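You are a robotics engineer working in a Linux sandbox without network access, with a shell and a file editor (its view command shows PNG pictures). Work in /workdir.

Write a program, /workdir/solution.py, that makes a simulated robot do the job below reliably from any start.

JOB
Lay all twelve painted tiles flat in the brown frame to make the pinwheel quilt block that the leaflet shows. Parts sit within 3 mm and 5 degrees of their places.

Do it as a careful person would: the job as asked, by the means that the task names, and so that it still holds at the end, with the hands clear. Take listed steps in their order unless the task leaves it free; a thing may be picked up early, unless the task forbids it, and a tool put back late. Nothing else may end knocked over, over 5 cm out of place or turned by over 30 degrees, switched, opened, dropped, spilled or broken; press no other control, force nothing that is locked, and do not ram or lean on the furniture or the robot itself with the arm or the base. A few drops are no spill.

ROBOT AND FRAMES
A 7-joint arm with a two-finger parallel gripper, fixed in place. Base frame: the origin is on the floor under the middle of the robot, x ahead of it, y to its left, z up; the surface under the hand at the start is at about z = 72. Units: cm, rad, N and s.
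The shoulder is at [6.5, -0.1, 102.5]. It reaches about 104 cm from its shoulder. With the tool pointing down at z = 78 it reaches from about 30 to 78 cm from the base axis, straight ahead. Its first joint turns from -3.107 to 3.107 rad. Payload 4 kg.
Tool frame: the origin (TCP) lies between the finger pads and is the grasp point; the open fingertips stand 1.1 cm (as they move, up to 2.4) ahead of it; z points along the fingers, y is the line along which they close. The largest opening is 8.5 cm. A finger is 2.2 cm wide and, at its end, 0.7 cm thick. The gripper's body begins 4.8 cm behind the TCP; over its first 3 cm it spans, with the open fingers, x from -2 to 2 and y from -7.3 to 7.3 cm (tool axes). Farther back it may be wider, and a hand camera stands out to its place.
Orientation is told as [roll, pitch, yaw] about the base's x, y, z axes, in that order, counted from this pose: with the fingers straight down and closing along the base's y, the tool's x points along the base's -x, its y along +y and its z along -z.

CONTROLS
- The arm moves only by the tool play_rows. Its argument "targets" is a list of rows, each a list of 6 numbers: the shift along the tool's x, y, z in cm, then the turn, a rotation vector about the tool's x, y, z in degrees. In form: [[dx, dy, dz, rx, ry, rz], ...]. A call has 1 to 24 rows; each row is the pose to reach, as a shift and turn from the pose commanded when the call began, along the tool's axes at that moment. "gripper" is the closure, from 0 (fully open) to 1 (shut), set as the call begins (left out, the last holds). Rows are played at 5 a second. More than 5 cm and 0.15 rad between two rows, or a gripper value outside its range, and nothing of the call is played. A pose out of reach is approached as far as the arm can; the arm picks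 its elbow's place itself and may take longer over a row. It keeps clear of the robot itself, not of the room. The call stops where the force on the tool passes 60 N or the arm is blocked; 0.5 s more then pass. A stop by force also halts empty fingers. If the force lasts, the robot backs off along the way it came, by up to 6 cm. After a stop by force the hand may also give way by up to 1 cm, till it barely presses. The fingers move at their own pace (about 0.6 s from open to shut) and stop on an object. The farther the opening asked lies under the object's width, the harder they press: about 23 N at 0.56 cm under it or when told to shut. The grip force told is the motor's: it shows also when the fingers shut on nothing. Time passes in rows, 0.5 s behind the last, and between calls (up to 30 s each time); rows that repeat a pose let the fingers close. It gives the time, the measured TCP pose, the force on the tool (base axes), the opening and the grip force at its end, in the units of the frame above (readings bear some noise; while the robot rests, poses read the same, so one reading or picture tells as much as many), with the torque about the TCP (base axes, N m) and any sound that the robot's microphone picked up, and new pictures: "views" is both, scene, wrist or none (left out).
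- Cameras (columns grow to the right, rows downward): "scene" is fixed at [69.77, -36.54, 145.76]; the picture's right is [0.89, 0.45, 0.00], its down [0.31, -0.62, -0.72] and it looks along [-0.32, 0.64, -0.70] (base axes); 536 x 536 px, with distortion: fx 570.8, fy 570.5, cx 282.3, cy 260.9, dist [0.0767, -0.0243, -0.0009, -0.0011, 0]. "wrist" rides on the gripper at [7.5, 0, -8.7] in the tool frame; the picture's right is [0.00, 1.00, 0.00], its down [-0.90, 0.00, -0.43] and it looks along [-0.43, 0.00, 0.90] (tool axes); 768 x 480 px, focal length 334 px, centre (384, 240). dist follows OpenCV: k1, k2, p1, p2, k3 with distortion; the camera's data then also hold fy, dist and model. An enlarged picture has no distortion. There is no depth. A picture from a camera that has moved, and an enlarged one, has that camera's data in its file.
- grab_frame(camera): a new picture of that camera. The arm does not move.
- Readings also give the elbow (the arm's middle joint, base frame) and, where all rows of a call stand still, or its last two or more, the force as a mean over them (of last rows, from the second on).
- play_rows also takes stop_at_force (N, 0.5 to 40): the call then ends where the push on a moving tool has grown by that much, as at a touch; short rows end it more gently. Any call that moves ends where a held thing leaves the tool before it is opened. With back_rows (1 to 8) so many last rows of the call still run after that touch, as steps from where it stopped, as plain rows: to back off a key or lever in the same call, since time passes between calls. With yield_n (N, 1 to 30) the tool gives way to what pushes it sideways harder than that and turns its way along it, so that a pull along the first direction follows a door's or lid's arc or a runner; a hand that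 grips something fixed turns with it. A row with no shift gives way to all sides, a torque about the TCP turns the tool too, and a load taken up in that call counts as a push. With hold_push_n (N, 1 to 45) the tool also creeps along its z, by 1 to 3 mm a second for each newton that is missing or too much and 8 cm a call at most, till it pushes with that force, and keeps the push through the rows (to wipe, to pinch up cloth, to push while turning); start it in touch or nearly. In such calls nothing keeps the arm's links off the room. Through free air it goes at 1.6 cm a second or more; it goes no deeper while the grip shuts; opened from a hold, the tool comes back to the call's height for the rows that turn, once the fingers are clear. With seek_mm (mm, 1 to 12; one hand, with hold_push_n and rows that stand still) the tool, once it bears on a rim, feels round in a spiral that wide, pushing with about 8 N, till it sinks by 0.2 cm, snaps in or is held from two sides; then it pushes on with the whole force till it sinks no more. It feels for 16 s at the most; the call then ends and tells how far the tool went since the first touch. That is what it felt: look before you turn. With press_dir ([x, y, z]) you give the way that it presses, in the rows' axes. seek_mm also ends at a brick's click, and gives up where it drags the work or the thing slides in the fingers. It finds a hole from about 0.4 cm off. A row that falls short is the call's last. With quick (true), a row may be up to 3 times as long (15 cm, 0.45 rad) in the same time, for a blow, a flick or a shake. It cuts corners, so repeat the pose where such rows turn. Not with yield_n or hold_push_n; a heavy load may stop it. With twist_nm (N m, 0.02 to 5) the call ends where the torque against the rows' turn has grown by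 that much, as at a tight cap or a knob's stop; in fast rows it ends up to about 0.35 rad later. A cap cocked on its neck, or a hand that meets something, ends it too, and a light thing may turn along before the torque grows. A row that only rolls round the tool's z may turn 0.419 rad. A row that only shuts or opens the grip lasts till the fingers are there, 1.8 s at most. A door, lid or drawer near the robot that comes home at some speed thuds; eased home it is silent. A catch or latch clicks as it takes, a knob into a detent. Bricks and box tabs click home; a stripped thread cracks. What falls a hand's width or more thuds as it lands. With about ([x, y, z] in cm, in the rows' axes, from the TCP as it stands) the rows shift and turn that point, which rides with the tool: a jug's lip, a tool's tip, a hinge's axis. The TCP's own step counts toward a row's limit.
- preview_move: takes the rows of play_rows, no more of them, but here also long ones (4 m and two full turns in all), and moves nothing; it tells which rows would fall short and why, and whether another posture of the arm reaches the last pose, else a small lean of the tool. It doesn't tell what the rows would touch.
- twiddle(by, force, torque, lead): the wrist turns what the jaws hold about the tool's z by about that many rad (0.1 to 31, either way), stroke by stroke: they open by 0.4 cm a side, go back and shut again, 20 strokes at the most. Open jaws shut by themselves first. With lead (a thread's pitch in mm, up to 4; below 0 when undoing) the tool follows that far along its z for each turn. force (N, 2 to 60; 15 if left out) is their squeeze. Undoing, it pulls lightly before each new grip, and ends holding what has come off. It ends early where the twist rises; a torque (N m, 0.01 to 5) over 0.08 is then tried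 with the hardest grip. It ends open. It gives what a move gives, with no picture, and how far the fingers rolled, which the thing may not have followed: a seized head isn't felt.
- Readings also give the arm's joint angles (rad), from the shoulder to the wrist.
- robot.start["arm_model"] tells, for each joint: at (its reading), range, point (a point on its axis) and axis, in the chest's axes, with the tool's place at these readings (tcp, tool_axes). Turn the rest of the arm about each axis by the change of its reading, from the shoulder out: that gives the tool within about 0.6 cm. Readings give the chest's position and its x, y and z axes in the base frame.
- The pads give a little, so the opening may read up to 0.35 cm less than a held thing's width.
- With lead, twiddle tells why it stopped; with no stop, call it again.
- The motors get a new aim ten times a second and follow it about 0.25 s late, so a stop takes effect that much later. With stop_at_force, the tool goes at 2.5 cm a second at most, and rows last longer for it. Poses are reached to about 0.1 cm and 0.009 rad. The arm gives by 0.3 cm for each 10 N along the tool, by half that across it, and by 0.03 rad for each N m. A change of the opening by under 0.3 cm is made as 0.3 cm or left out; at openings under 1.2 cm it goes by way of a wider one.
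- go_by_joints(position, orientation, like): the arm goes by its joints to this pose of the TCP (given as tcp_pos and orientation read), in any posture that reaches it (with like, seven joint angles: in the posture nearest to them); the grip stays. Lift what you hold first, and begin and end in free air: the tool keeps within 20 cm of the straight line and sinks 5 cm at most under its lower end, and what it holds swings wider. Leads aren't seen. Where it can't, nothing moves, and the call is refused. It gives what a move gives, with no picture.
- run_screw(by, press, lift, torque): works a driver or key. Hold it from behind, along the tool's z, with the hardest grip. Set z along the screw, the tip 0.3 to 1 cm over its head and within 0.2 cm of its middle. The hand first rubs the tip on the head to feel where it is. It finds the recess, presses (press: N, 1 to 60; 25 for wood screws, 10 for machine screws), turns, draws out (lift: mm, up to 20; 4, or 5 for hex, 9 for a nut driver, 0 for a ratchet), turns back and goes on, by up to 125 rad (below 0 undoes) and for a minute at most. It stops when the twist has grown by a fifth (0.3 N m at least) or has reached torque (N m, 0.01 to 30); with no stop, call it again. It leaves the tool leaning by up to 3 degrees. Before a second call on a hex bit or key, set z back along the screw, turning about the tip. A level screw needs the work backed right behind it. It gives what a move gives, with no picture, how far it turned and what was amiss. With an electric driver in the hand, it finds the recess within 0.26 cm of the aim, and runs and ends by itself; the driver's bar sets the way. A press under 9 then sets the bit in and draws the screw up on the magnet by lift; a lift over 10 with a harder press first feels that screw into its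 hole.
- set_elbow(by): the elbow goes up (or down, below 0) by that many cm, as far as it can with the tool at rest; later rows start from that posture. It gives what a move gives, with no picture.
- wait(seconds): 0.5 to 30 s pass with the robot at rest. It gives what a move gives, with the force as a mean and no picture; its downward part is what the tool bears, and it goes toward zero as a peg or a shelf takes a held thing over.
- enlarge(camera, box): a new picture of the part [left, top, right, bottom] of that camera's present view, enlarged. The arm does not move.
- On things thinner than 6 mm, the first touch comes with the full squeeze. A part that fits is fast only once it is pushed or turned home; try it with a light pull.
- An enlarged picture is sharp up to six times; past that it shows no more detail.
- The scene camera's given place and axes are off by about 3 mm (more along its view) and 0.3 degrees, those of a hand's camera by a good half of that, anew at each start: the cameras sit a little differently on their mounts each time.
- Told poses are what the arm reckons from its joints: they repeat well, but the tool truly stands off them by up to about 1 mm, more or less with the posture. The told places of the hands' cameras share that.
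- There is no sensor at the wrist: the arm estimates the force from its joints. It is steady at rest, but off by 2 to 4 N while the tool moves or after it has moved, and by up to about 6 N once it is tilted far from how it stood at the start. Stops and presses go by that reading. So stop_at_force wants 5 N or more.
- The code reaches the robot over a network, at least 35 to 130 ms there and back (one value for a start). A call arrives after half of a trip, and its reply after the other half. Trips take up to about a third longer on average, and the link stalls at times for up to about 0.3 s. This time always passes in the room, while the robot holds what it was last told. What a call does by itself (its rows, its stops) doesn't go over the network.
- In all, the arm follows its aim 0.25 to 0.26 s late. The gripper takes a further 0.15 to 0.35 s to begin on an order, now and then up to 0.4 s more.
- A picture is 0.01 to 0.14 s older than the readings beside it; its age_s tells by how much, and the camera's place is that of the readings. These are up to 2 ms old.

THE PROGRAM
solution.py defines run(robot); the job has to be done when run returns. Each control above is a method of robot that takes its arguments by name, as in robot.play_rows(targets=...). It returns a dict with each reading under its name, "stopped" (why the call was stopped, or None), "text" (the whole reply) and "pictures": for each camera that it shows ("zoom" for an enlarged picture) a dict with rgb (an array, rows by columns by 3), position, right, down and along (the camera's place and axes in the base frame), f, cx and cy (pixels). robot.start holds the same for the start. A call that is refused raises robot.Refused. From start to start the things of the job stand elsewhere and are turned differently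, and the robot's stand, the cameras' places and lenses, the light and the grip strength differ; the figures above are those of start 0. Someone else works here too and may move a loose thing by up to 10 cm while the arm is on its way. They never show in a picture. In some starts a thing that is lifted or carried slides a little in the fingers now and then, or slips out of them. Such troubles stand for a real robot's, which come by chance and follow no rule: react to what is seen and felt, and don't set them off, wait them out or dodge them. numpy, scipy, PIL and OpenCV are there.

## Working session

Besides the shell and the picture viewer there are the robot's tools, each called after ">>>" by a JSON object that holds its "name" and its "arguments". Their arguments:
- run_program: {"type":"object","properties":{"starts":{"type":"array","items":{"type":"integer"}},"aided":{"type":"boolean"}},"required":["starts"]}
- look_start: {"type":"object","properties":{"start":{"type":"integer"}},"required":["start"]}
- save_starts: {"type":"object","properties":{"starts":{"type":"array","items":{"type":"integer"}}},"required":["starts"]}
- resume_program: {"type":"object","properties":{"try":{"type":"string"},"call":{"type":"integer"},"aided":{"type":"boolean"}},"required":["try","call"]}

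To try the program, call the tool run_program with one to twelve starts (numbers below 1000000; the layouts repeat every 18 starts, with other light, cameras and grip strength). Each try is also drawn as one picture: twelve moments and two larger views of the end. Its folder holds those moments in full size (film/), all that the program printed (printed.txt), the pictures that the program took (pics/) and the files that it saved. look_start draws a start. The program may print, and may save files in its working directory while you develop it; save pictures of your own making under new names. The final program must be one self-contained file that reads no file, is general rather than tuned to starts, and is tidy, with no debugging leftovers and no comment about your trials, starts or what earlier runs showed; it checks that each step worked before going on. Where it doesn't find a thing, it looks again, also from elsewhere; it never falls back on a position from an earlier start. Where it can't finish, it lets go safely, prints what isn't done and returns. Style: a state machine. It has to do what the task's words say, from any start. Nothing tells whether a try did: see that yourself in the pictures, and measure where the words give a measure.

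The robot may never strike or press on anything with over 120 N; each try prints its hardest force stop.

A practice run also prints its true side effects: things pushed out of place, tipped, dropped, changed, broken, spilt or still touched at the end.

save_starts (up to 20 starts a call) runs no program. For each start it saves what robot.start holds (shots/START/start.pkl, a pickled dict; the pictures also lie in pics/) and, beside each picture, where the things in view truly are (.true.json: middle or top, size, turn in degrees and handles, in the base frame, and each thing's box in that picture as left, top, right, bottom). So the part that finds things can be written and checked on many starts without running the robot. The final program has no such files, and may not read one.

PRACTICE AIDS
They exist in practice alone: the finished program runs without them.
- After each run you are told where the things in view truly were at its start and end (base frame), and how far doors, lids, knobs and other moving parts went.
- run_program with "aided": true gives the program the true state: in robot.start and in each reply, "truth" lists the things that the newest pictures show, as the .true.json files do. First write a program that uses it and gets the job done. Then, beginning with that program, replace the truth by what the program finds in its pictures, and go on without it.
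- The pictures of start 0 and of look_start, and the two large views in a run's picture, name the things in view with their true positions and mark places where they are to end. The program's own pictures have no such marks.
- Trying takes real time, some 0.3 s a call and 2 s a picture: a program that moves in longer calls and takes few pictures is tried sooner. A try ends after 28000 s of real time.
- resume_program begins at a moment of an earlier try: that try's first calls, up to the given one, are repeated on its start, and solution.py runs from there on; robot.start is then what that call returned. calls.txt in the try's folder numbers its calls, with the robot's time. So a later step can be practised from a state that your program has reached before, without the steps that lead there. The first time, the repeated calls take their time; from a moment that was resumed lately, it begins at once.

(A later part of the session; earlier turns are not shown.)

View /workdir/dev/mont_a.png

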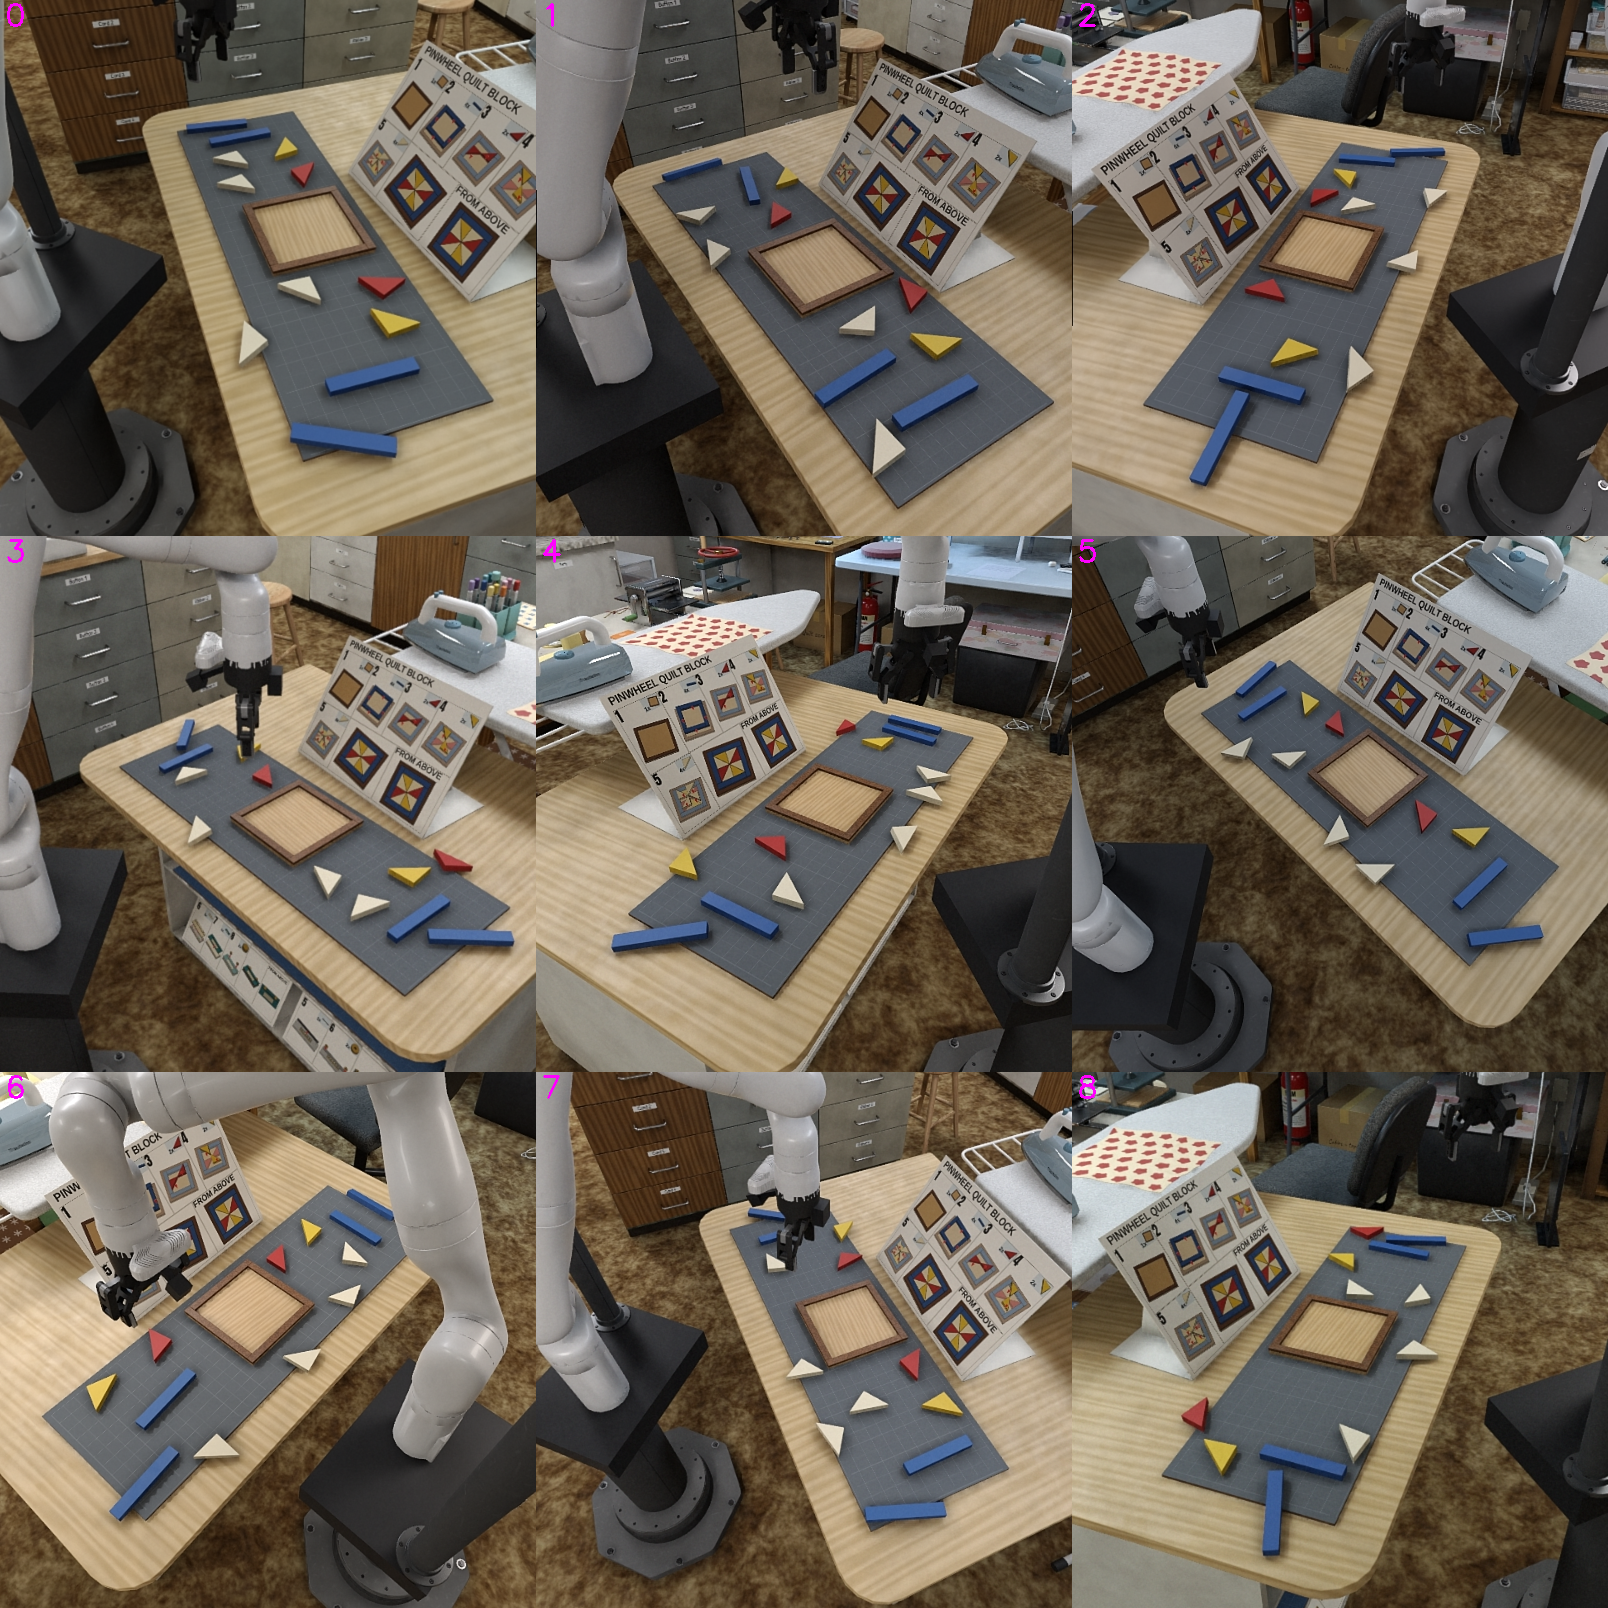

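View /workdir/dev/mont_b.png

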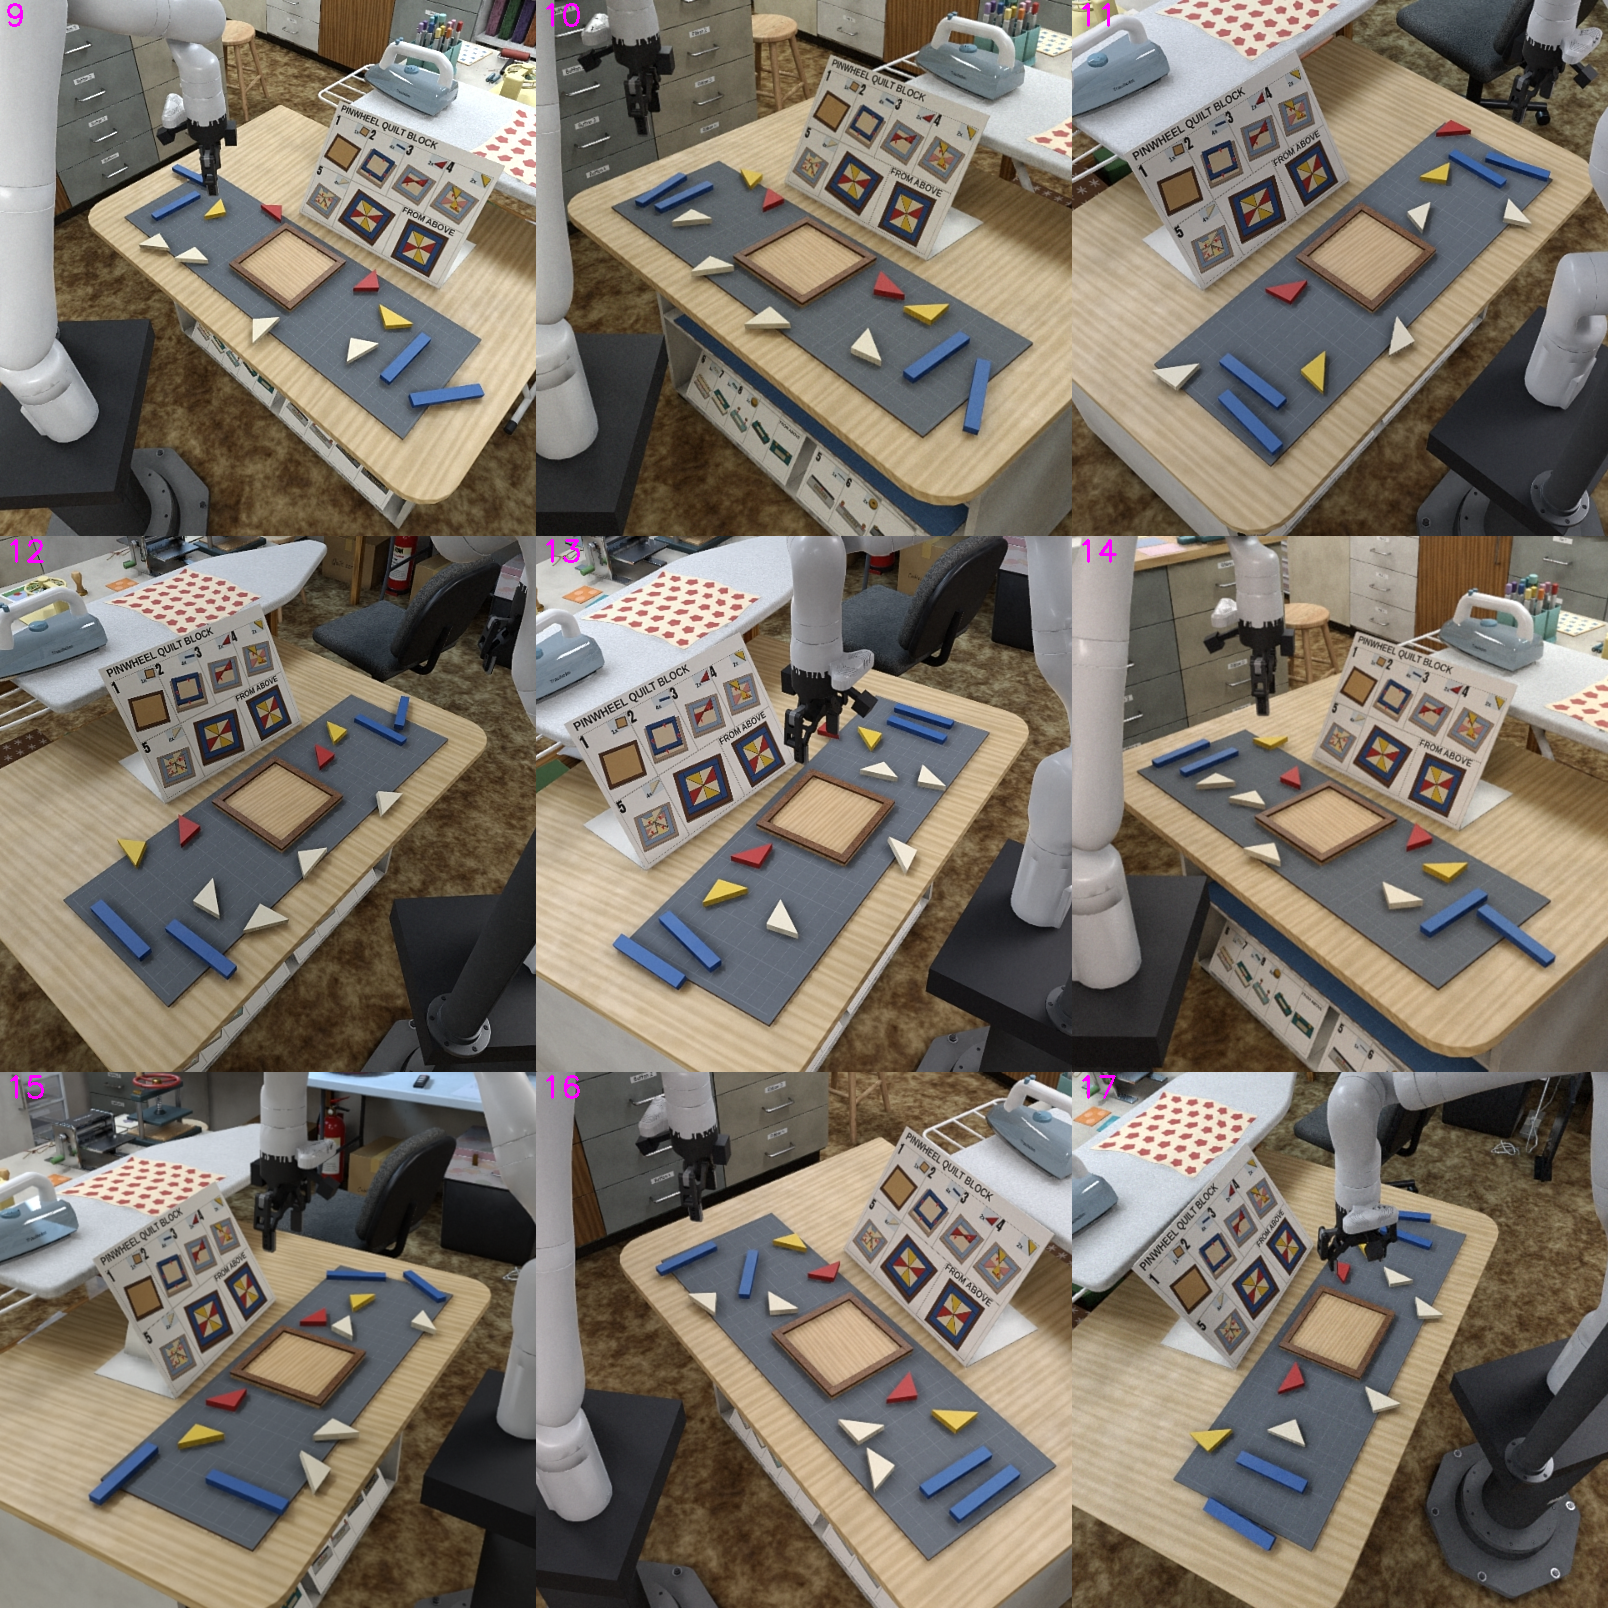

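```bash
cd /workdir; cat > solution.py <<'E'
import numpy as np, pickle
from scipy.spatial.transform import Rotation as Rot
R0=np.diag([-1.,1,-1])
def run(robot):
    print(robot.start.keys())
    print(robot.start.get('truth'))
    r=robot.enlarge(camera='scene',box=[330,30,536,300])
    r=robot.enlarge(camera='scene',box=[425,195,505,290])
    r=robot.enlarge(camera='scene',box=[375,150,455,240])
    print(r['text'])
    fr=np.array([36.1,41.0])
    def go(p,rpy):
        r=robot.go_by_joints(position=list(map(float,p)),orientation=list(map(float,rpy)))
        print(r['text'])
        return robot.grab_frame(camera='wrist')
    u=np.array([.7071,.7071])
    r=go([*(fr-u*5),95],[0,0,np.pi/4])
    robot.enlarge(camera='wrist',box=[230,100,540,400])
    r=go([*(fr-u*5),85],[0,0,np.pi/4])
    robot.grab_frame(camera='scene')
    r=go([*(fr-u*5),98],[0,-0.6,np.pi/4])
    robot.enlarge(camera='wrist',box=[130,100,640,480])
    robot.grab_frame(camera='scene')
E
```

```text
(no output)
```

>>> {"name": "run_program", "arguments": {"starts": [0], "aided": true}}

```text
start 0: the program ran to its end; ended at 9 s after 13 calls; force stops 0; side effects: none; picture: runs/002_start0/film.png
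truly, at the start (base frame, cm): border strip middle [8.7, 63.4, 73.3], turned 46.0 degrees; red triangle tile middle [29.3, 57.2, 73.3], turned -35.0 degrees; cream triangle tile middle [38.6, 11.3, 72.9], turned 158.0 degrees; border strip middle [59.2, 14.4, 73.3], turned 43.0 degrees; yellow triangle tile middle [58.6, 26.8, 73.3], turned 50.0 degrees; cream triangle tile middle [11.9, 53.4, 73.3], turned -125.0 degrees; border strip middle [59.1, 2.8, 73.3], turned -162.0 degrees; red triangle tile middle [53.7, 34.1, 73.3], turned 69.0 degrees; cream triangle tile middle [17.5, 46.1, 73.3], turned -122.0 degrees; border strip middle [1.2, 65.4, 73.3], turned 38.0 degrees; yellow triangle tile middle [19.1, 63.4, 73.3], turned 145.0 degrees; cream triangle tile middle [42.2, 24.6, 73.3], turned -136.0 degrees; block frame middle [36.1, 41.0, 73.3], turned -45.0 degrees; quilt project board middle [34.6, 39.6, 72.3], turned -45.0 degrees
truly, at the end (base frame, cm): border strip middle [8.7, 63.4, 73.3], turned 46.0 degrees; red triangle tile middle [29.3, 57.2, 73.3], turned -35.0 degrees; cream triangle tile middle [38.6, 11.3, 72.9], turned 158.0 degrees; border strip middle [59.2, 14.4, 73.3], turned 43.0 degrees; yellow triangle tile middle [58.6, 26.8, 73.3], turned 50.0 degrees; cream triangle tile middle [11.9, 53.4, 73.3], turned -125.0 degrees; border strip middle [59.1, 2.8, 73.3], turned -162.0 degrees; red triangle tile middle [53.7, 34.1, 73.3], turned 69.0 degrees; cream triangle tile middle [17.5, 46.1, 73.3], turned -122.0 degrees; border strip middle [1.2, 65.4, 73.3], turned 38.0 degrees; yellow triangle tile middle [19.1, 63.4, 73.3], turned 145.0 degrees; cream triangle tile middle [42.2, 24.6, 73.3], turned -136.0 degrees; block frame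 middle [36.1, 41.0, 73.3], turned -45.0 degrees; quilt project board middle [34.6, 39.6, 72.3], turned -45.0 degrees; quilt block leaflet middle [58.3, 57.3, 85.3], turned -39.0 degrees
': [58.6, 26.8, 73.3], 'size': [5.9, 5.9, 1.4], 'yaw': 50.0, 'tilt': 0, 'foot_top_z': [72.6, 74.0]}, {'name': 'cream triangle tile', 'centre': [11.9, 53.4, 73.3], 'size': [5.9, 5.9, 1.4], 'yaw': -125.0, 'tilt': 0, 'foot_top_z': [72.6, 74.0]}, {'name': 'border strip', 'centre': [59.1, 2.8, 73.3], 'size': [14.3, 2.3, 1.4], 'yaw': -162.0, 'tilt': 0, 'foot_top_z': [72.6, 74.0]}, {'name': 'red triangle tile', 'centre': [53.7, 34.1, 73.3], 'size': [5.9, 5.9, 1.4], 'yaw': 69.0, 'tilt': 0, 'foot_top_z': [72.6, 74.0]}, {'name': 'cream triangle tile', 'centre': [17.5, 46.1, 73.3], 'size': [5.9, 5.9, 1.4], 'yaw': -122.0, 'tilt': 0, 'foot_top_z': [72.6, 74.0]}, {'name': 'border strip', 'centre': [1.2, 65.4, 73.3], 'size': [14.3, 2.3, 1.4], 'yaw': 38.0, 'tilt': 0, 'foot_top_z': [72.6, 74.0]}, {'name': 'yellow triangle tile', 'centre': [19.1, 63.4, 73.3], 'size': [5.9, 5.9, 1.4], 'yaw': 145.0, 'tilt': 0, 'foot_top_z': [72.6, 74.0]}, {'name': 'cream triangle tile', 'centre': [42.2, 24.6, 73.3], 'size': [5.9, 5.9, 1.4], 'yaw': -136.0, 'tilt': 0, 'foot_top_z': [72.6, 74.0]}, {'name': 'block frame', 'centre': [36.1, 41.0, 73.3], 'size': [20.1, 20.1, 1.5], 'yaw': -45.0, 'tilt': 0, 'foot_top_z': [72.6, 74.1]}, {'name': 'quilt project board', 'centre': [34.6, 39.6, 72.3], 'size': [88.0, 29.5, 0.6], 'yaw': -45.0, 'tilt': 0, 'foot_top_z': [72.0, 72.6]}]
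5.98 times; it has an f, cx and cy of its own
time_s: 3.6
tcp_pos: [32.61, 37.4, 95.02]
orientation: [-0.003, 0.0, 0.786]
force: [-0.2, -0.8, -1.4]
wrist_torque: [-0.05, 0.1, 0.02]
gripper_width: 8.53
finger_force: 0.1
joint angles: [0.368, 0.635, -0.965, 1.585, 0.55, 1.216, 2.489]
elbow: [29.18, 8.09, 136.61]
chest position: [0.0, 0.0, 102.46]
chest axes: [[1.0, 0.0, 0.0], [0.0, 1.0, 0.0], [0.0, 0.0, 1.0]]
time_s: 5.5
tcp_pos: [32.58, 37.45, 85.0]
orientation: [-0.003, 0.002, 0.786]
force: [-0.4, -0.7, 1.8]
wrist_torque: [0.19, -0.03, 0.1]
gripper_width: 8.53
finger_force: 0.1
joint angles: [0.428, 0.764, -0.859, 1.726, 0.686, 0.983, 2.375]
elbow: [32.5, 11.2, 133.2]
chest position: [0.0, 0.0, 102.46]
chest axes: [[1.0, 0.0, 0.0], [0.0, 1.0, 0.0], [0.0, 0.0, 1.0]]
time_s: 8.3
tcp_pos: [32.57, 37.46, 98.04]
orientation: [-0.005, -0.595, 0.791]
force: [-1.1, -0.4, -1.6]
wrist_torque: [0.08, -0.1, -0.07]
gripper_width: 8.53
finger_force: 0.1
joint angles: [0.693, 0.145, -0.401, 2.149, 0.681, 0.353, 2.272]
elbow: [10.91, 3.31, 144.12]
chest position: [0.0, 0.0, 102.46]
chest axes: [[1.0, 0.0, 0.0], [0.0, 1.0, 0.0], [0.0, 0.0, 1.0]]
```

```bash
cd /workdir; ls -R runs/002_start0; cat runs/002_start0/calls.txt; cat runs/002_start0/pics/003*.json
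```

```text
runs/002_start0:
calls.txt
film
film.png
pics
printed.txt
solution.py

runs/002_start0/film:
00_0s.png
01_0s.png
02_5s.png
03_5s.png
04_5s.png
05_6s.png
06_6s.png
07_9s.png
08_9s.png
09_9s.png
10_9s.png
11_9s.png

runs/002_start0/pics:
000_scene.json
000_scene.png
000_wrist.json
000_wrist.png
001_zoom.json
001_zoom.png
002_zoom.json
002_zoom.png
003_zoom.json
003_zoom.png
005_wrist.json
005_wrist.png
006_zoom.json
006_zoom.png
009_wrist.json
009_wrist.png
010_scene.json
010_scene.png
012_wrist.json
012_wrist.png
013_zoom.json
013_zoom.png
014_scene.json
014_scene.png
1 0.1 s enlarge
2 0.2 s enlarge
3 0.3 s enlarge
4 3.6 s go_by_joints
5 3.8 s grab_frame
6 4.0 s enlarge
7 5.5 s go_by_joints
8 5.6 s grab_frame
9 5.7 s grab_frame
10 8.3 s go_by_joints
11 8.4 s grab_frame
12 8.6 s enlarge
13 8.7 s grab_frame
{"position": [69.77, -36.54, 145.76], "right": [0.8941, 0.4478, 0.0], "down": [0.3123, -0.6237, -0.7166], "along": [-0.3209, 0.6407, -0.6975], "f": 3410.9, "cx": -520.7, "cy": 659.6, "age_s": 0.02}
```

View /workdir/runs/002_start0/pics/013_zoom.png

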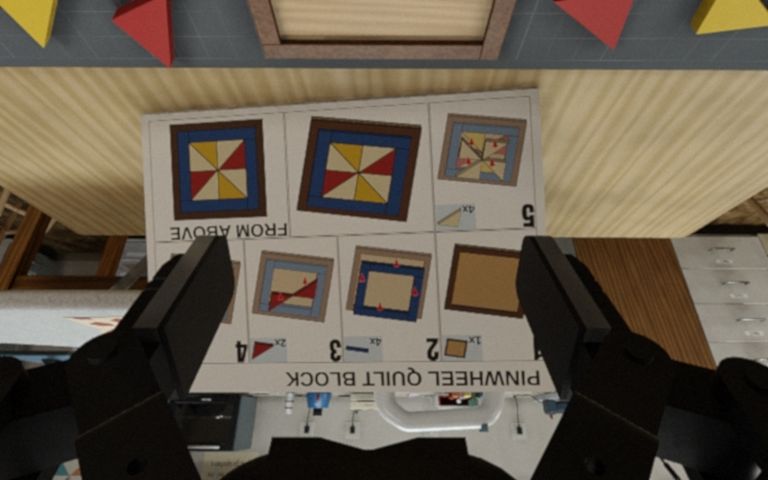

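View /workdir/runs/002_start0/pics/001_zoom.png

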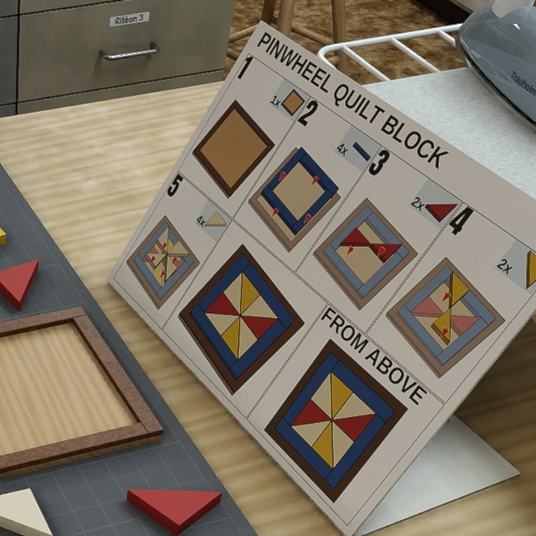

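View /workdir/runs/002_start0/pics/002_zoom.png

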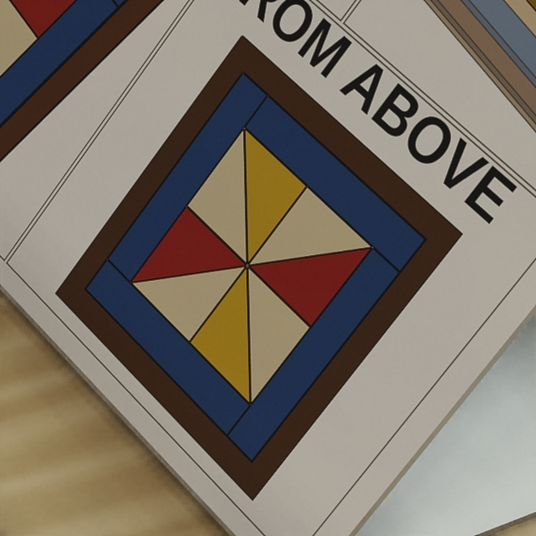

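View /workdir/runs/002_start0/pics/009_wrist.png

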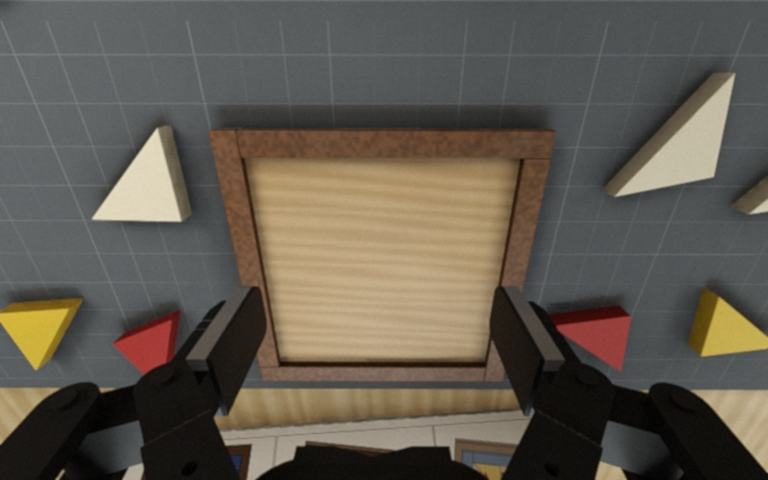

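View /workdir/runs/002_start0/film.png

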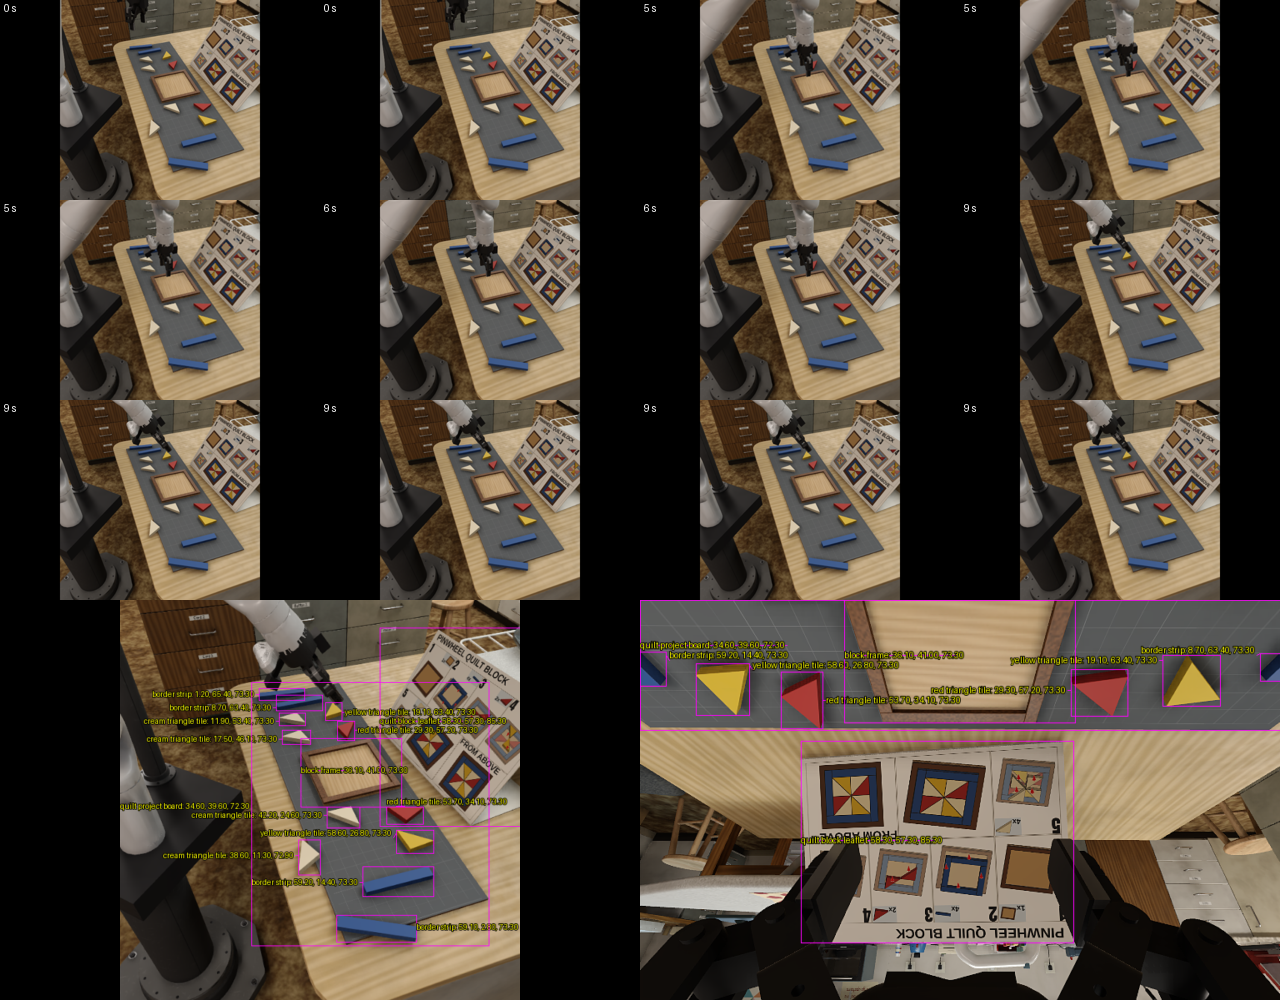

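```bash
cd /workdir; cat > dev/base.py <<'E'
import numpy as np, pickle, cv2
from scipy.spatial.transform import Rotation as Rot
R0=np.diag([-1.,1,-1])
def rmat(rpy): return Rot.from_euler('xyz',rpy).as_matrix()@R0
def down(yaw): return rmat([0,0,yaw])
class A:
    def __init__(s,robot):
        s.r=robot; s.up(robot.start); s.log=[]
    def up(s,r):
        s.last=r
        if 'tcp_pos' in r:
            s.p=np.array(r['tcp_pos']); s.R=rmat(r['orientation'])
        return r
    def move(s,p,R,step=4.0,hold=0,**kw):
        d=s.R.T@(np.array(p)-s.p); w=Rot.from_matrix(s.R.T@R).as_rotvec()
        n=int(max(1,np.ceil(np.linalg.norm(d)/step),np.ceil(np.linalg.norm(w)/0.14)))
        if n+hold>24:
            k=20/n
            s.up(s.r.play_rows(targets=[[*map(float,d*i/n),*map(float,np.degrees(w)*i/n)] for i in range(1,21)],**kw))
            return s.move(p,R,step,hold,**kw)
        rows=[[*map(float,d*i/n),*map(float,np.degrees(w)*i/n)] for i in range(1,n+1)]
        rows+=[rows[-1]]*hold
        return s.up(s.r.play_rows(targets=rows,**kw))
    def grip(s,w):
        return s.up(s.r.play_rows(targets=[[0]*6],gripper=float(np.clip(1-w/8.5,0,1))))
    def show(s,tag):
        r=s.last
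        print(tag,r['time_s'],r['tcp_pos'],r['orientation'],r['force'],r['gripper_width'],r['finger_force'],r['stopped'])
    def pic(s,tag,box=None):
        r=s.r.grab_frame(camera='wrist') if box is None else s.r.enlarge(camera='wrist',box=box)
        p=list(r['pictures'].values())[0]
        s.log.append(dict(tag=tag,pic=p,p=s.p.copy(),R=s.R.copy(),truth=r.get('truth'),w=s.last['gripper_width'],q=s.last['joint angles'],keys=list(r.keys()),text=r['text']))
        return p
    def save(s): pickle.dump(s.log,open('log.pkl','wb'))
E
cat dev/base.py > solution.py; cat >> solution.py <<'E'
def run(robot):
    a=A(robot)
    fr=np.array([44.5,3.5])
    for yaw in (0,np.pi/2,-np.pi/2):
        c=np.array([np.cos(yaw),np.sin(yaw)])
        a.move([*(fr+c*2),88],down(yaw)); a.show('look')
        a.pic('frame'); a.pic('framez',[192,20,576,340])
    a.move([*(fr+[5,0]),80],down(0)); a.show('low')
    a.pic('low'); a.pic('lowz',[100,40,260,140]); a.pic('lowz',[500,40,660,140])
    for w in (7,6,5,4,3,2,0):
        a.grip(w); a.show(f'w{w}')
    a.pic('closed')
    for d in (0.02,0.02,0.02,0.05,0.05,0.1,0.1,-0.02,-0.02,-0.05,-0.1,-0.1):
        a.up(robot.play_rows(targets=[[d,0,0,0,0,0]])); a.show(f'dx{d}')
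    for d in (0.02,0.02,0.05,0.1,-0.02,-0.05,-0.1):
        a.up(robot.play_rows(targets=[[0,d,0,0,0,0]])); a.show(f'dy{d}')
    a.up(robot.wait(seconds=1)); a.show('wait')
    for name,xy,z0 in (('floor',fr,76.5),('board',fr+[-13,0],76.2),('rim',fr+[-9.3,0],77.5)):
        a.move([a.p[0],a.p[1],79],down(0)); a.move([*xy,79],down(0)); a.move([*xy,z0],down(0)); a.show('above '+name)
        a.move([*xy,z0-2.0],down(0),step=0.1,stop_at_force=6); a.show('touch '+name)
        print(a.last['text'])
        a.up(robot.wait(seconds=0.5)); a.show('wait')
    a.move([a.p[0],a.p[1],85],down(0))
    a.save()
E
```

```text
(no output)
```

>>> {"name": "run_program", "arguments": {"starts": [1], "aided": true}}

```text
start 1: the program ran to its end; ended at 59 s after 57 calls; force stops 0; side effects: none; picture: runs/003_start1/film.png
truly, at the start (base frame, cm): border strip middle [46.0, 35.0, 73.3], turned 72.0 degrees; red triangle tile middle [44.6, 22.1, 73.3], turned 103.0 degrees; cream triangle tile middle [42.0, -12.1, 73.3], turned 52.0 degrees; border strip middle [42.0, -31.7, 73.3], turned -2.0 degrees; yellow triangle tile middle [50.4, -22.4, 73.3], turned 5.0 degrees; cream triangle tile middle [31.6, 31.5, 73.3], turned 32.0 degrees; border strip middle [34.8, -21.9, 73.3], turned 4.0 degrees; red triangle tile middle [52.7, -11.8, 73.3], turned 110.0 degrees; cream triangle tile middle [28.0, 17.1, 73.3], turned 116.0 degrees; border strip middle [38.0, 48.4, 73.1], turned -178.0 degrees; yellow triangle tile middle [53.5, 33.8, 73.3], turned 89.0 degrees; cream triangle tile middle [30.0, -32.7, 73.3], turned 94.0 degrees; block frame middle [44.5, 3.5, 73.3], turned -90.0 degrees; quilt project board middle [42.5, 3.5, 72.3], turned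 -90.0 degrees; quilt block leaflet middle [69.2, 6.8, 85.3], turned -91.0 degrees
truly, at the end (base frame, cm): border strip middle [46.0, 35.0, 73.3], turned 72.0 degrees; red triangle tile middle [44.6, 22.1, 73.3], turned 103.0 degrees; cream triangle tile middle [42.0, -12.1, 73.3], turned 52.0 degrees; border strip middle [42.0, -31.7, 73.3], turned -2.0 degrees; yellow triangle tile middle [50.4, -22.4, 73.3], turned 5.0 degrees; cream triangle tile middle [31.6, 31.5, 73.3], turned 32.0 degrees; border strip middle [34.8, -21.9, 73.3], turned 4.0 degrees; red triangle tile middle [52.7, -11.8, 73.3], turned 110.0 degrees; cream triangle tile middle [28.0, 17.1, 73.3], turned 116.0 degrees; yellow triangle tile middle [53.5, 33.8, 73.3], turned 89.0 degrees; cream triangle tile middle [30.0, -32.7, 73.3], turned 94.0 degrees; quilt project board middle [42.5, 3.5, 72.3], turned -90.0 degrees; block frame middle [44.5, 3.5, 73.3], turned -90.0 degrees; quilt block leaflet middle [69.2, 6.8, 85.3], turned -91.0 degrees
3.0]
wrist_torque: [0.02, 0.03, 0.04]
gripper_width: 0.0
finger_force: 18.1
joint angles: [-0.684, 1.377, -1.484, 2.032, 1.431, 1.403, 1.817]
elbow: [37.18, -26.89, 111.19]
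joints allow a turn about the tool's z of: [6.283, -1.222]
chest position: [0.0, 0.0, 102.48]
chest axes: [[1.0, 0.0, 0.0], [0.0, 1.0, 0.0], [0.0, 0.0, 1.0]]
stopped in row 11: the force on the tool changed by as much as was asked; the commanded pose now lies on the row's line, as far along as the tool got
wait 43.2 [44.52, 3.48, 75.81] [0.003, 0.001, 0.002] [-0.2, 0.8, 2.9] 0.0 17.6 None
above board 46.0 [31.47, 3.58, 76.13] [-0.004, 0.007, 0.0] [0.0, -0.4, 1.6] 0.0 17.3 None
touch board 49.7 [31.58, 3.5, 75.0] [0.005, 0.002, 0.0] [1.5, 0.4, 1.0] 0.0 17.7 stopped in row 15: the force on the tool changed by as much as was asked; the commanded pose now lies on the row's line, as far along as the tool got
time_s: 49.7
tcp_pos: [31.58, 3.5, 75.0]
orientation: [0.005, 0.002, 0.0]
force: [1.5, 0.4, 1.0]
wrist_torque: [0.05, 0.09, -0.01]
gripper_width: 0.0
finger_force: 17.7
joint angles: [-0.695, 1.34, -1.477, 2.445, 1.492, 1.33, 1.41]
elbow: [36.7, -27.0, 112.71]
joints allow a turn about the tool's z of: [4.538, -1.571]
chest position: [0.0, 0.0, 102.48]
chest axes: [[1.0, 0.0, 0.0], [0.0, 1.0, 0.0], [0.0, 0.0, 1.0]]
stopped in row 15: the force on the tool changed by as much as was asked; the commanded pose now lies on the row's line, as far along as the tool got
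wait 50.7 [31.58, 3.5, 75.0] [0.005, 0.002, 0.0] [1.6, 0.4, 0.9] 0.0 18.0 None
above rim 53.2 [35.21, 3.61, 77.49] [0.0, 0.002, 0.0] [-0.2, -0.7, 1.6] 0.0 18.2 None
touch rim 56.5 [35.23, 3.54, 76.49] [0.0, 0.0, 0.0] [-1.2, -0.5, 2.5] 0.0 18.1 stopped in row 14: the force on the tool changed by as much as was asked; the commanded pose now lies on the row's line, as far along as the tool got
time_s: 56.5
tcp_pos: [35.23, 3.54, 76.49]
orientation: [0.0, 0.0, 0.0]
force: [-1.2, -0.5, 2.5]
wrist_torque: [0.05, -0.44, 0.15]
gripper_width: 0.0
finger_force: 18.1
joint angles: [-0.709, 1.311, -1.501, 2.325, 1.426, 1.344, 1.55]
elbow: [36.0, -27.19, 113.91]
joints allow a turn about the tool's z of: [6.283, -1.571]
chest position: [0.0, 0.0, 102.48]
chest axes: [[1.0, 0.0, 0.0], [0.0, 1.0, 0.0], [0.0, 0.0, 1.0]]
stopped in row 14: the force on the tool changed by as much as was asked; the commanded pose now lies on the row's line, as far along as the tool got
wait 57.5 [35.23, 3.53, 76.49] [0.0, 0.0, 0.0] [-1.1, -0.9, 2.1] 0.0 17.8 None
```

```bash
cd /workdir; head -45 runs/003_start1/printed.txt | cut -c1-150; ls runs/003_start1 runs/003_start1/pics | grep -v json | tr '\n' ' '; python3 -c "
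import pickle
L=pickle.load(open('runs/003_start1/log.pkl','rb'))
for l in L[:3]: print(l['keys'],l['text'],{k:v for k,v in l['pic'].items() if k!='rgb'},l['pic']['rgb'].shape,l['q'])
"
```

```text
look 1.8 [46.46, 3.56, 87.95] [0.0, 0.002, 0.0] [-0.7, -0.7, 1.5] 8.51 0.1 None
look 5.0 [44.65, 5.26, 88.06] [-0.005, 0.0, 1.379] [1.3, -1.4, 1.7] 8.51 0.1 None
look 10.1 [44.45, 1.47, 88.04] [0.0, -0.004, -1.572] [-0.6, 1.6, 0.0] 8.51 0.0 None
low 13.1 [49.57, 3.63, 79.92] [0.006, 0.007, 0.005] [0.0, 0.2, 0.4] 8.51 0.1 None
w7 14.4 [49.55, 3.61, 79.94] [0.0, 0.0, 0.004] [0.1, -0.2, -0.3] 7.0 0.0 None
w6 15.6 [49.55, 3.61, 79.94] [0.0, 0.0, 0.004] [0.0, -0.2, -0.3] 5.99 0.1 None
w5 16.7 [49.55, 3.61, 79.93] [0.0, 0.0, 0.004] [0.1, -0.1, -0.4] 5.01 0.1 None
w4 17.7 [49.55, 3.61, 79.94] [0.0, 0.0, 0.004] [0.1, -0.3, -0.5] 4.0 0.0 None
w3 18.6 [49.55, 3.61, 79.94] [0.0, 0.0, 0.004] [0.1, -0.3, -0.3] 3.0 0.0 None
w2 19.8 [49.55, 3.61, 79.93] [0.0, 0.0, 0.004] [0.1, -0.3, -0.5] 1.99 0.1 None
w0 21.1 [49.55, 3.61, 79.93] [0.0, 0.0, 0.004] [0.1, -0.2, -0.3] 0.0 18.2 None
dx0.02 21.9 [49.55, 3.61, 79.93] [0.0, 0.0, 0.004] [0.0, -0.2, -0.5] 0.0 17.8 None
dx0.02 22.7 [49.55, 3.61, 79.94] [0.0, 0.0, 0.004] [0.1, -0.2, -0.4] 0.0 18.6 None
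dx0.02 23.4 [49.55, 3.61, 79.94] [0.0, 0.0, 0.004] [-0.1, -0.3, -0.4] 0.0 17.9 None
dx0.05 24.2 [49.39, 3.57, 79.94] [0.0, 0.0, 0.004] [1.2, -0.5, 0.2] 0.0 18.5 None
dx0.05 24.9 [49.39, 3.57, 79.94] [0.0, 0.0, 0.004] [1.2, -0.4, 0.1] 0.0 18.2 None
dx0.1 25.7 [49.29, 3.61, 79.93] [0.0, 0.0, 0.004] [0.7, -0.5, 0.6] 0.0 17.7 None
dx0.1 26.4 [49.19, 3.61, 79.93] [0.0, 0.0, 0.004] [0.9, -0.6, -0.4] 0.0 18.0 None
dx-0.02 27.2 [49.19, 3.61, 79.93] [0.0, 0.0, 0.004] [0.9, -0.6, -0.2] 0.0 18.3 None
dx-0.02 27.9 [49.19, 3.61, 79.93] [0.0, 0.0, 0.004] [1.1, -0.7, -0.4] 0.0 18.3 None
dx-0.05 28.7 [49.25, 3.55, 79.94] [0.0, 0.0, 0.004] [0.8, 0.3, -0.6] 0.0 18.2 None
dx-0.1 29.4 [49.38, 3.61, 79.91] [0.0, 0.0, 0.004] [0.2, -0.1, -0.5] 0.0 18.3 None
dx-0.1 30.2 [49.39, 3.58, 79.9] [0.0, 0.0, 0.004] [-0.2, 0.1, -0.7] 0.0 18.2 None
dy0.02 30.9 [49.4, 3.58, 79.91] [0.0, 0.0, 0.004] [-0.1, -0.2, -0.7] 0.0 18.0 None
dy0.02 31.7 [49.44, 3.65, 79.93] [0.0, 0.0, 0.004] [-1.0, -0.3, 0.3] 0.0 17.8 None
dy0.05 32.4 [49.44, 3.65, 79.93] [0.0, 0.0, 0.004] [-1.0, -0.2, 0.4] 0.0 18.0 None
dy0.1 33.2 [49.48, 3.73, 79.93] [0.0, 0.0, 0.004] [-1.0, -0.9, 1.0] 0.0 18.2 None
dy-0.02 33.9 [49.48, 3.72, 79.93] [0.0, 0.0, 0.004] [-1.0, -0.9, 1.0] 0.0 18.3 None
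dy-0.05 34.7 [49.48, 3.73, 79.93] [0.0, 0.0, 0.004] [-1.1, -0.9, 1.0] 0.0 17.6 None
dy-0.1 35.4 [49.43, 3.64, 79.93] [0.0, 0.0, 0.004] [-1.3, -0.3, 0.8] 0.0 18.2 None
wait 37.0 [49.44, 3.64, 79.93] [0.0, 0.0, 0.004] [-1.4, -0.1, 0.6] 0.0 18.8 None
above floor 39.4 [44.47, 3.58, 76.48] [0.003, 0.003, 0.002] [0.3, -1.1, 2.5] 0.0 18.2 None
touch floor 42.1 [44.51, 3.48, 75.8] [0.003, 0.001, 0.002] [-0.3, 1.0, 3.0] 0.0 18.1 stopped in row 11: the force on the tool changed by as much as wa
time_s: 42.1
tcp_pos: [44.51, 3.48, 75.8]
orientation: [0.003, 0.001, 0.002]
force: [-0.3, 1.0, 3.0]
wrist_torque: [0.02, 0.03, 0.04]
gripper_width: 0.0
finger_force: 18.1
joint angles: [-0.684, 1.377, -1.484, 2.032, 1.431, 1.403, 1.817]
elbow: [37.18, -26.89, 111.19]
joints allow a turn about the tool's z of: [6.283, -1.222]
chest position: [0.0, 0.0, 102.48]
chest axes: [[1.0, 0.0, 0.0], [0.0, 1.0, 0.0], [0.0, 0.0, 1.0]]
runs/003_start1: calls.txt film film.png log.pkl pics printed.txt solution.py  runs/003_start1/pics: 000_scene.png 000_wrist.png 002_wrist.png 003_zoom.png 005_wrist.png 007_zoom.png 010_wrist.png 011_zoom.png 013_wrist.png 014_zoom.png 015_zoom.png 025_wrist.png ['stopped', 'text', 'taken', 'truth', 'pictures'] taken {'position': array([38.92,  3.51, 96.79]), 'right': array([ 2.e-04,  1.e+00, -3.e-04]), 'down': array([0.9029, 0.    , 0.4298]), 'along': array([ 4.298e-01, -3.000e-04, -9.029e-01]), 'f': 334.5, 'cx': 384.0, 'cy': 240.0, 'age_s': 0.02} (480, 768, 3) [-0.487, 0.595, -0.841, 1.871, 0.55, 0.925, 2.527]
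['stopped', 'text', '1.50 times; it has an f, cx and cy of its own', 'truth', 'pictures'] 1.50 times; it has an f, cx and cy of its own {'position': array([38.91,  3.51, 96.79]), 'right': array([ 3.e-04,  1.e+00, -3.e-04]), 'down': array([ 9.028e-01, -2.000e-04,  4.301e-01]), 'along': array([ 4.301e-01, -4.000e-04, -9.028e-01]), 'f': 501.8, 'cx': 384.0, 'cy': 330.0, 'age_s': 0.047} (480, 768, 3) [-0.487, 0.595, -0.841, 1.871, 0.55, 0.925, 2.527]
['stopped', 'text', 'taken', 'truth', 'pictures'] taken {'position': array([43.18, -2.13, 96.88]), 'right': array([-0.9818,  0.1902, -0.0055]), 'down': array([0.1694, 0.8867, 0.4301]), 'along': array([ 0.0867,  0.4213, -0.9027]), 'f': 334.5, 'cx': 384.0, 'cy': 240.0, 'age_s': 0.029} (480, 768, 3) [-0.52, 1.548, -2.094, 1.925, 1.356, 2.051, 3.06]
```

```bash
cd /workdir; python3 -c "
import cv2,numpy as np
f=lambda n:cv2.imread('runs/003_start1/pics/'+n+'.png')
cv2.imwrite('dev/v.png',np.vstack([np.hstack([f('003_zoom'),f('025_wrist')]),np.hstack([f('014_zoom'),f('015_zoom')])]))"
```

```text
(no output)
```

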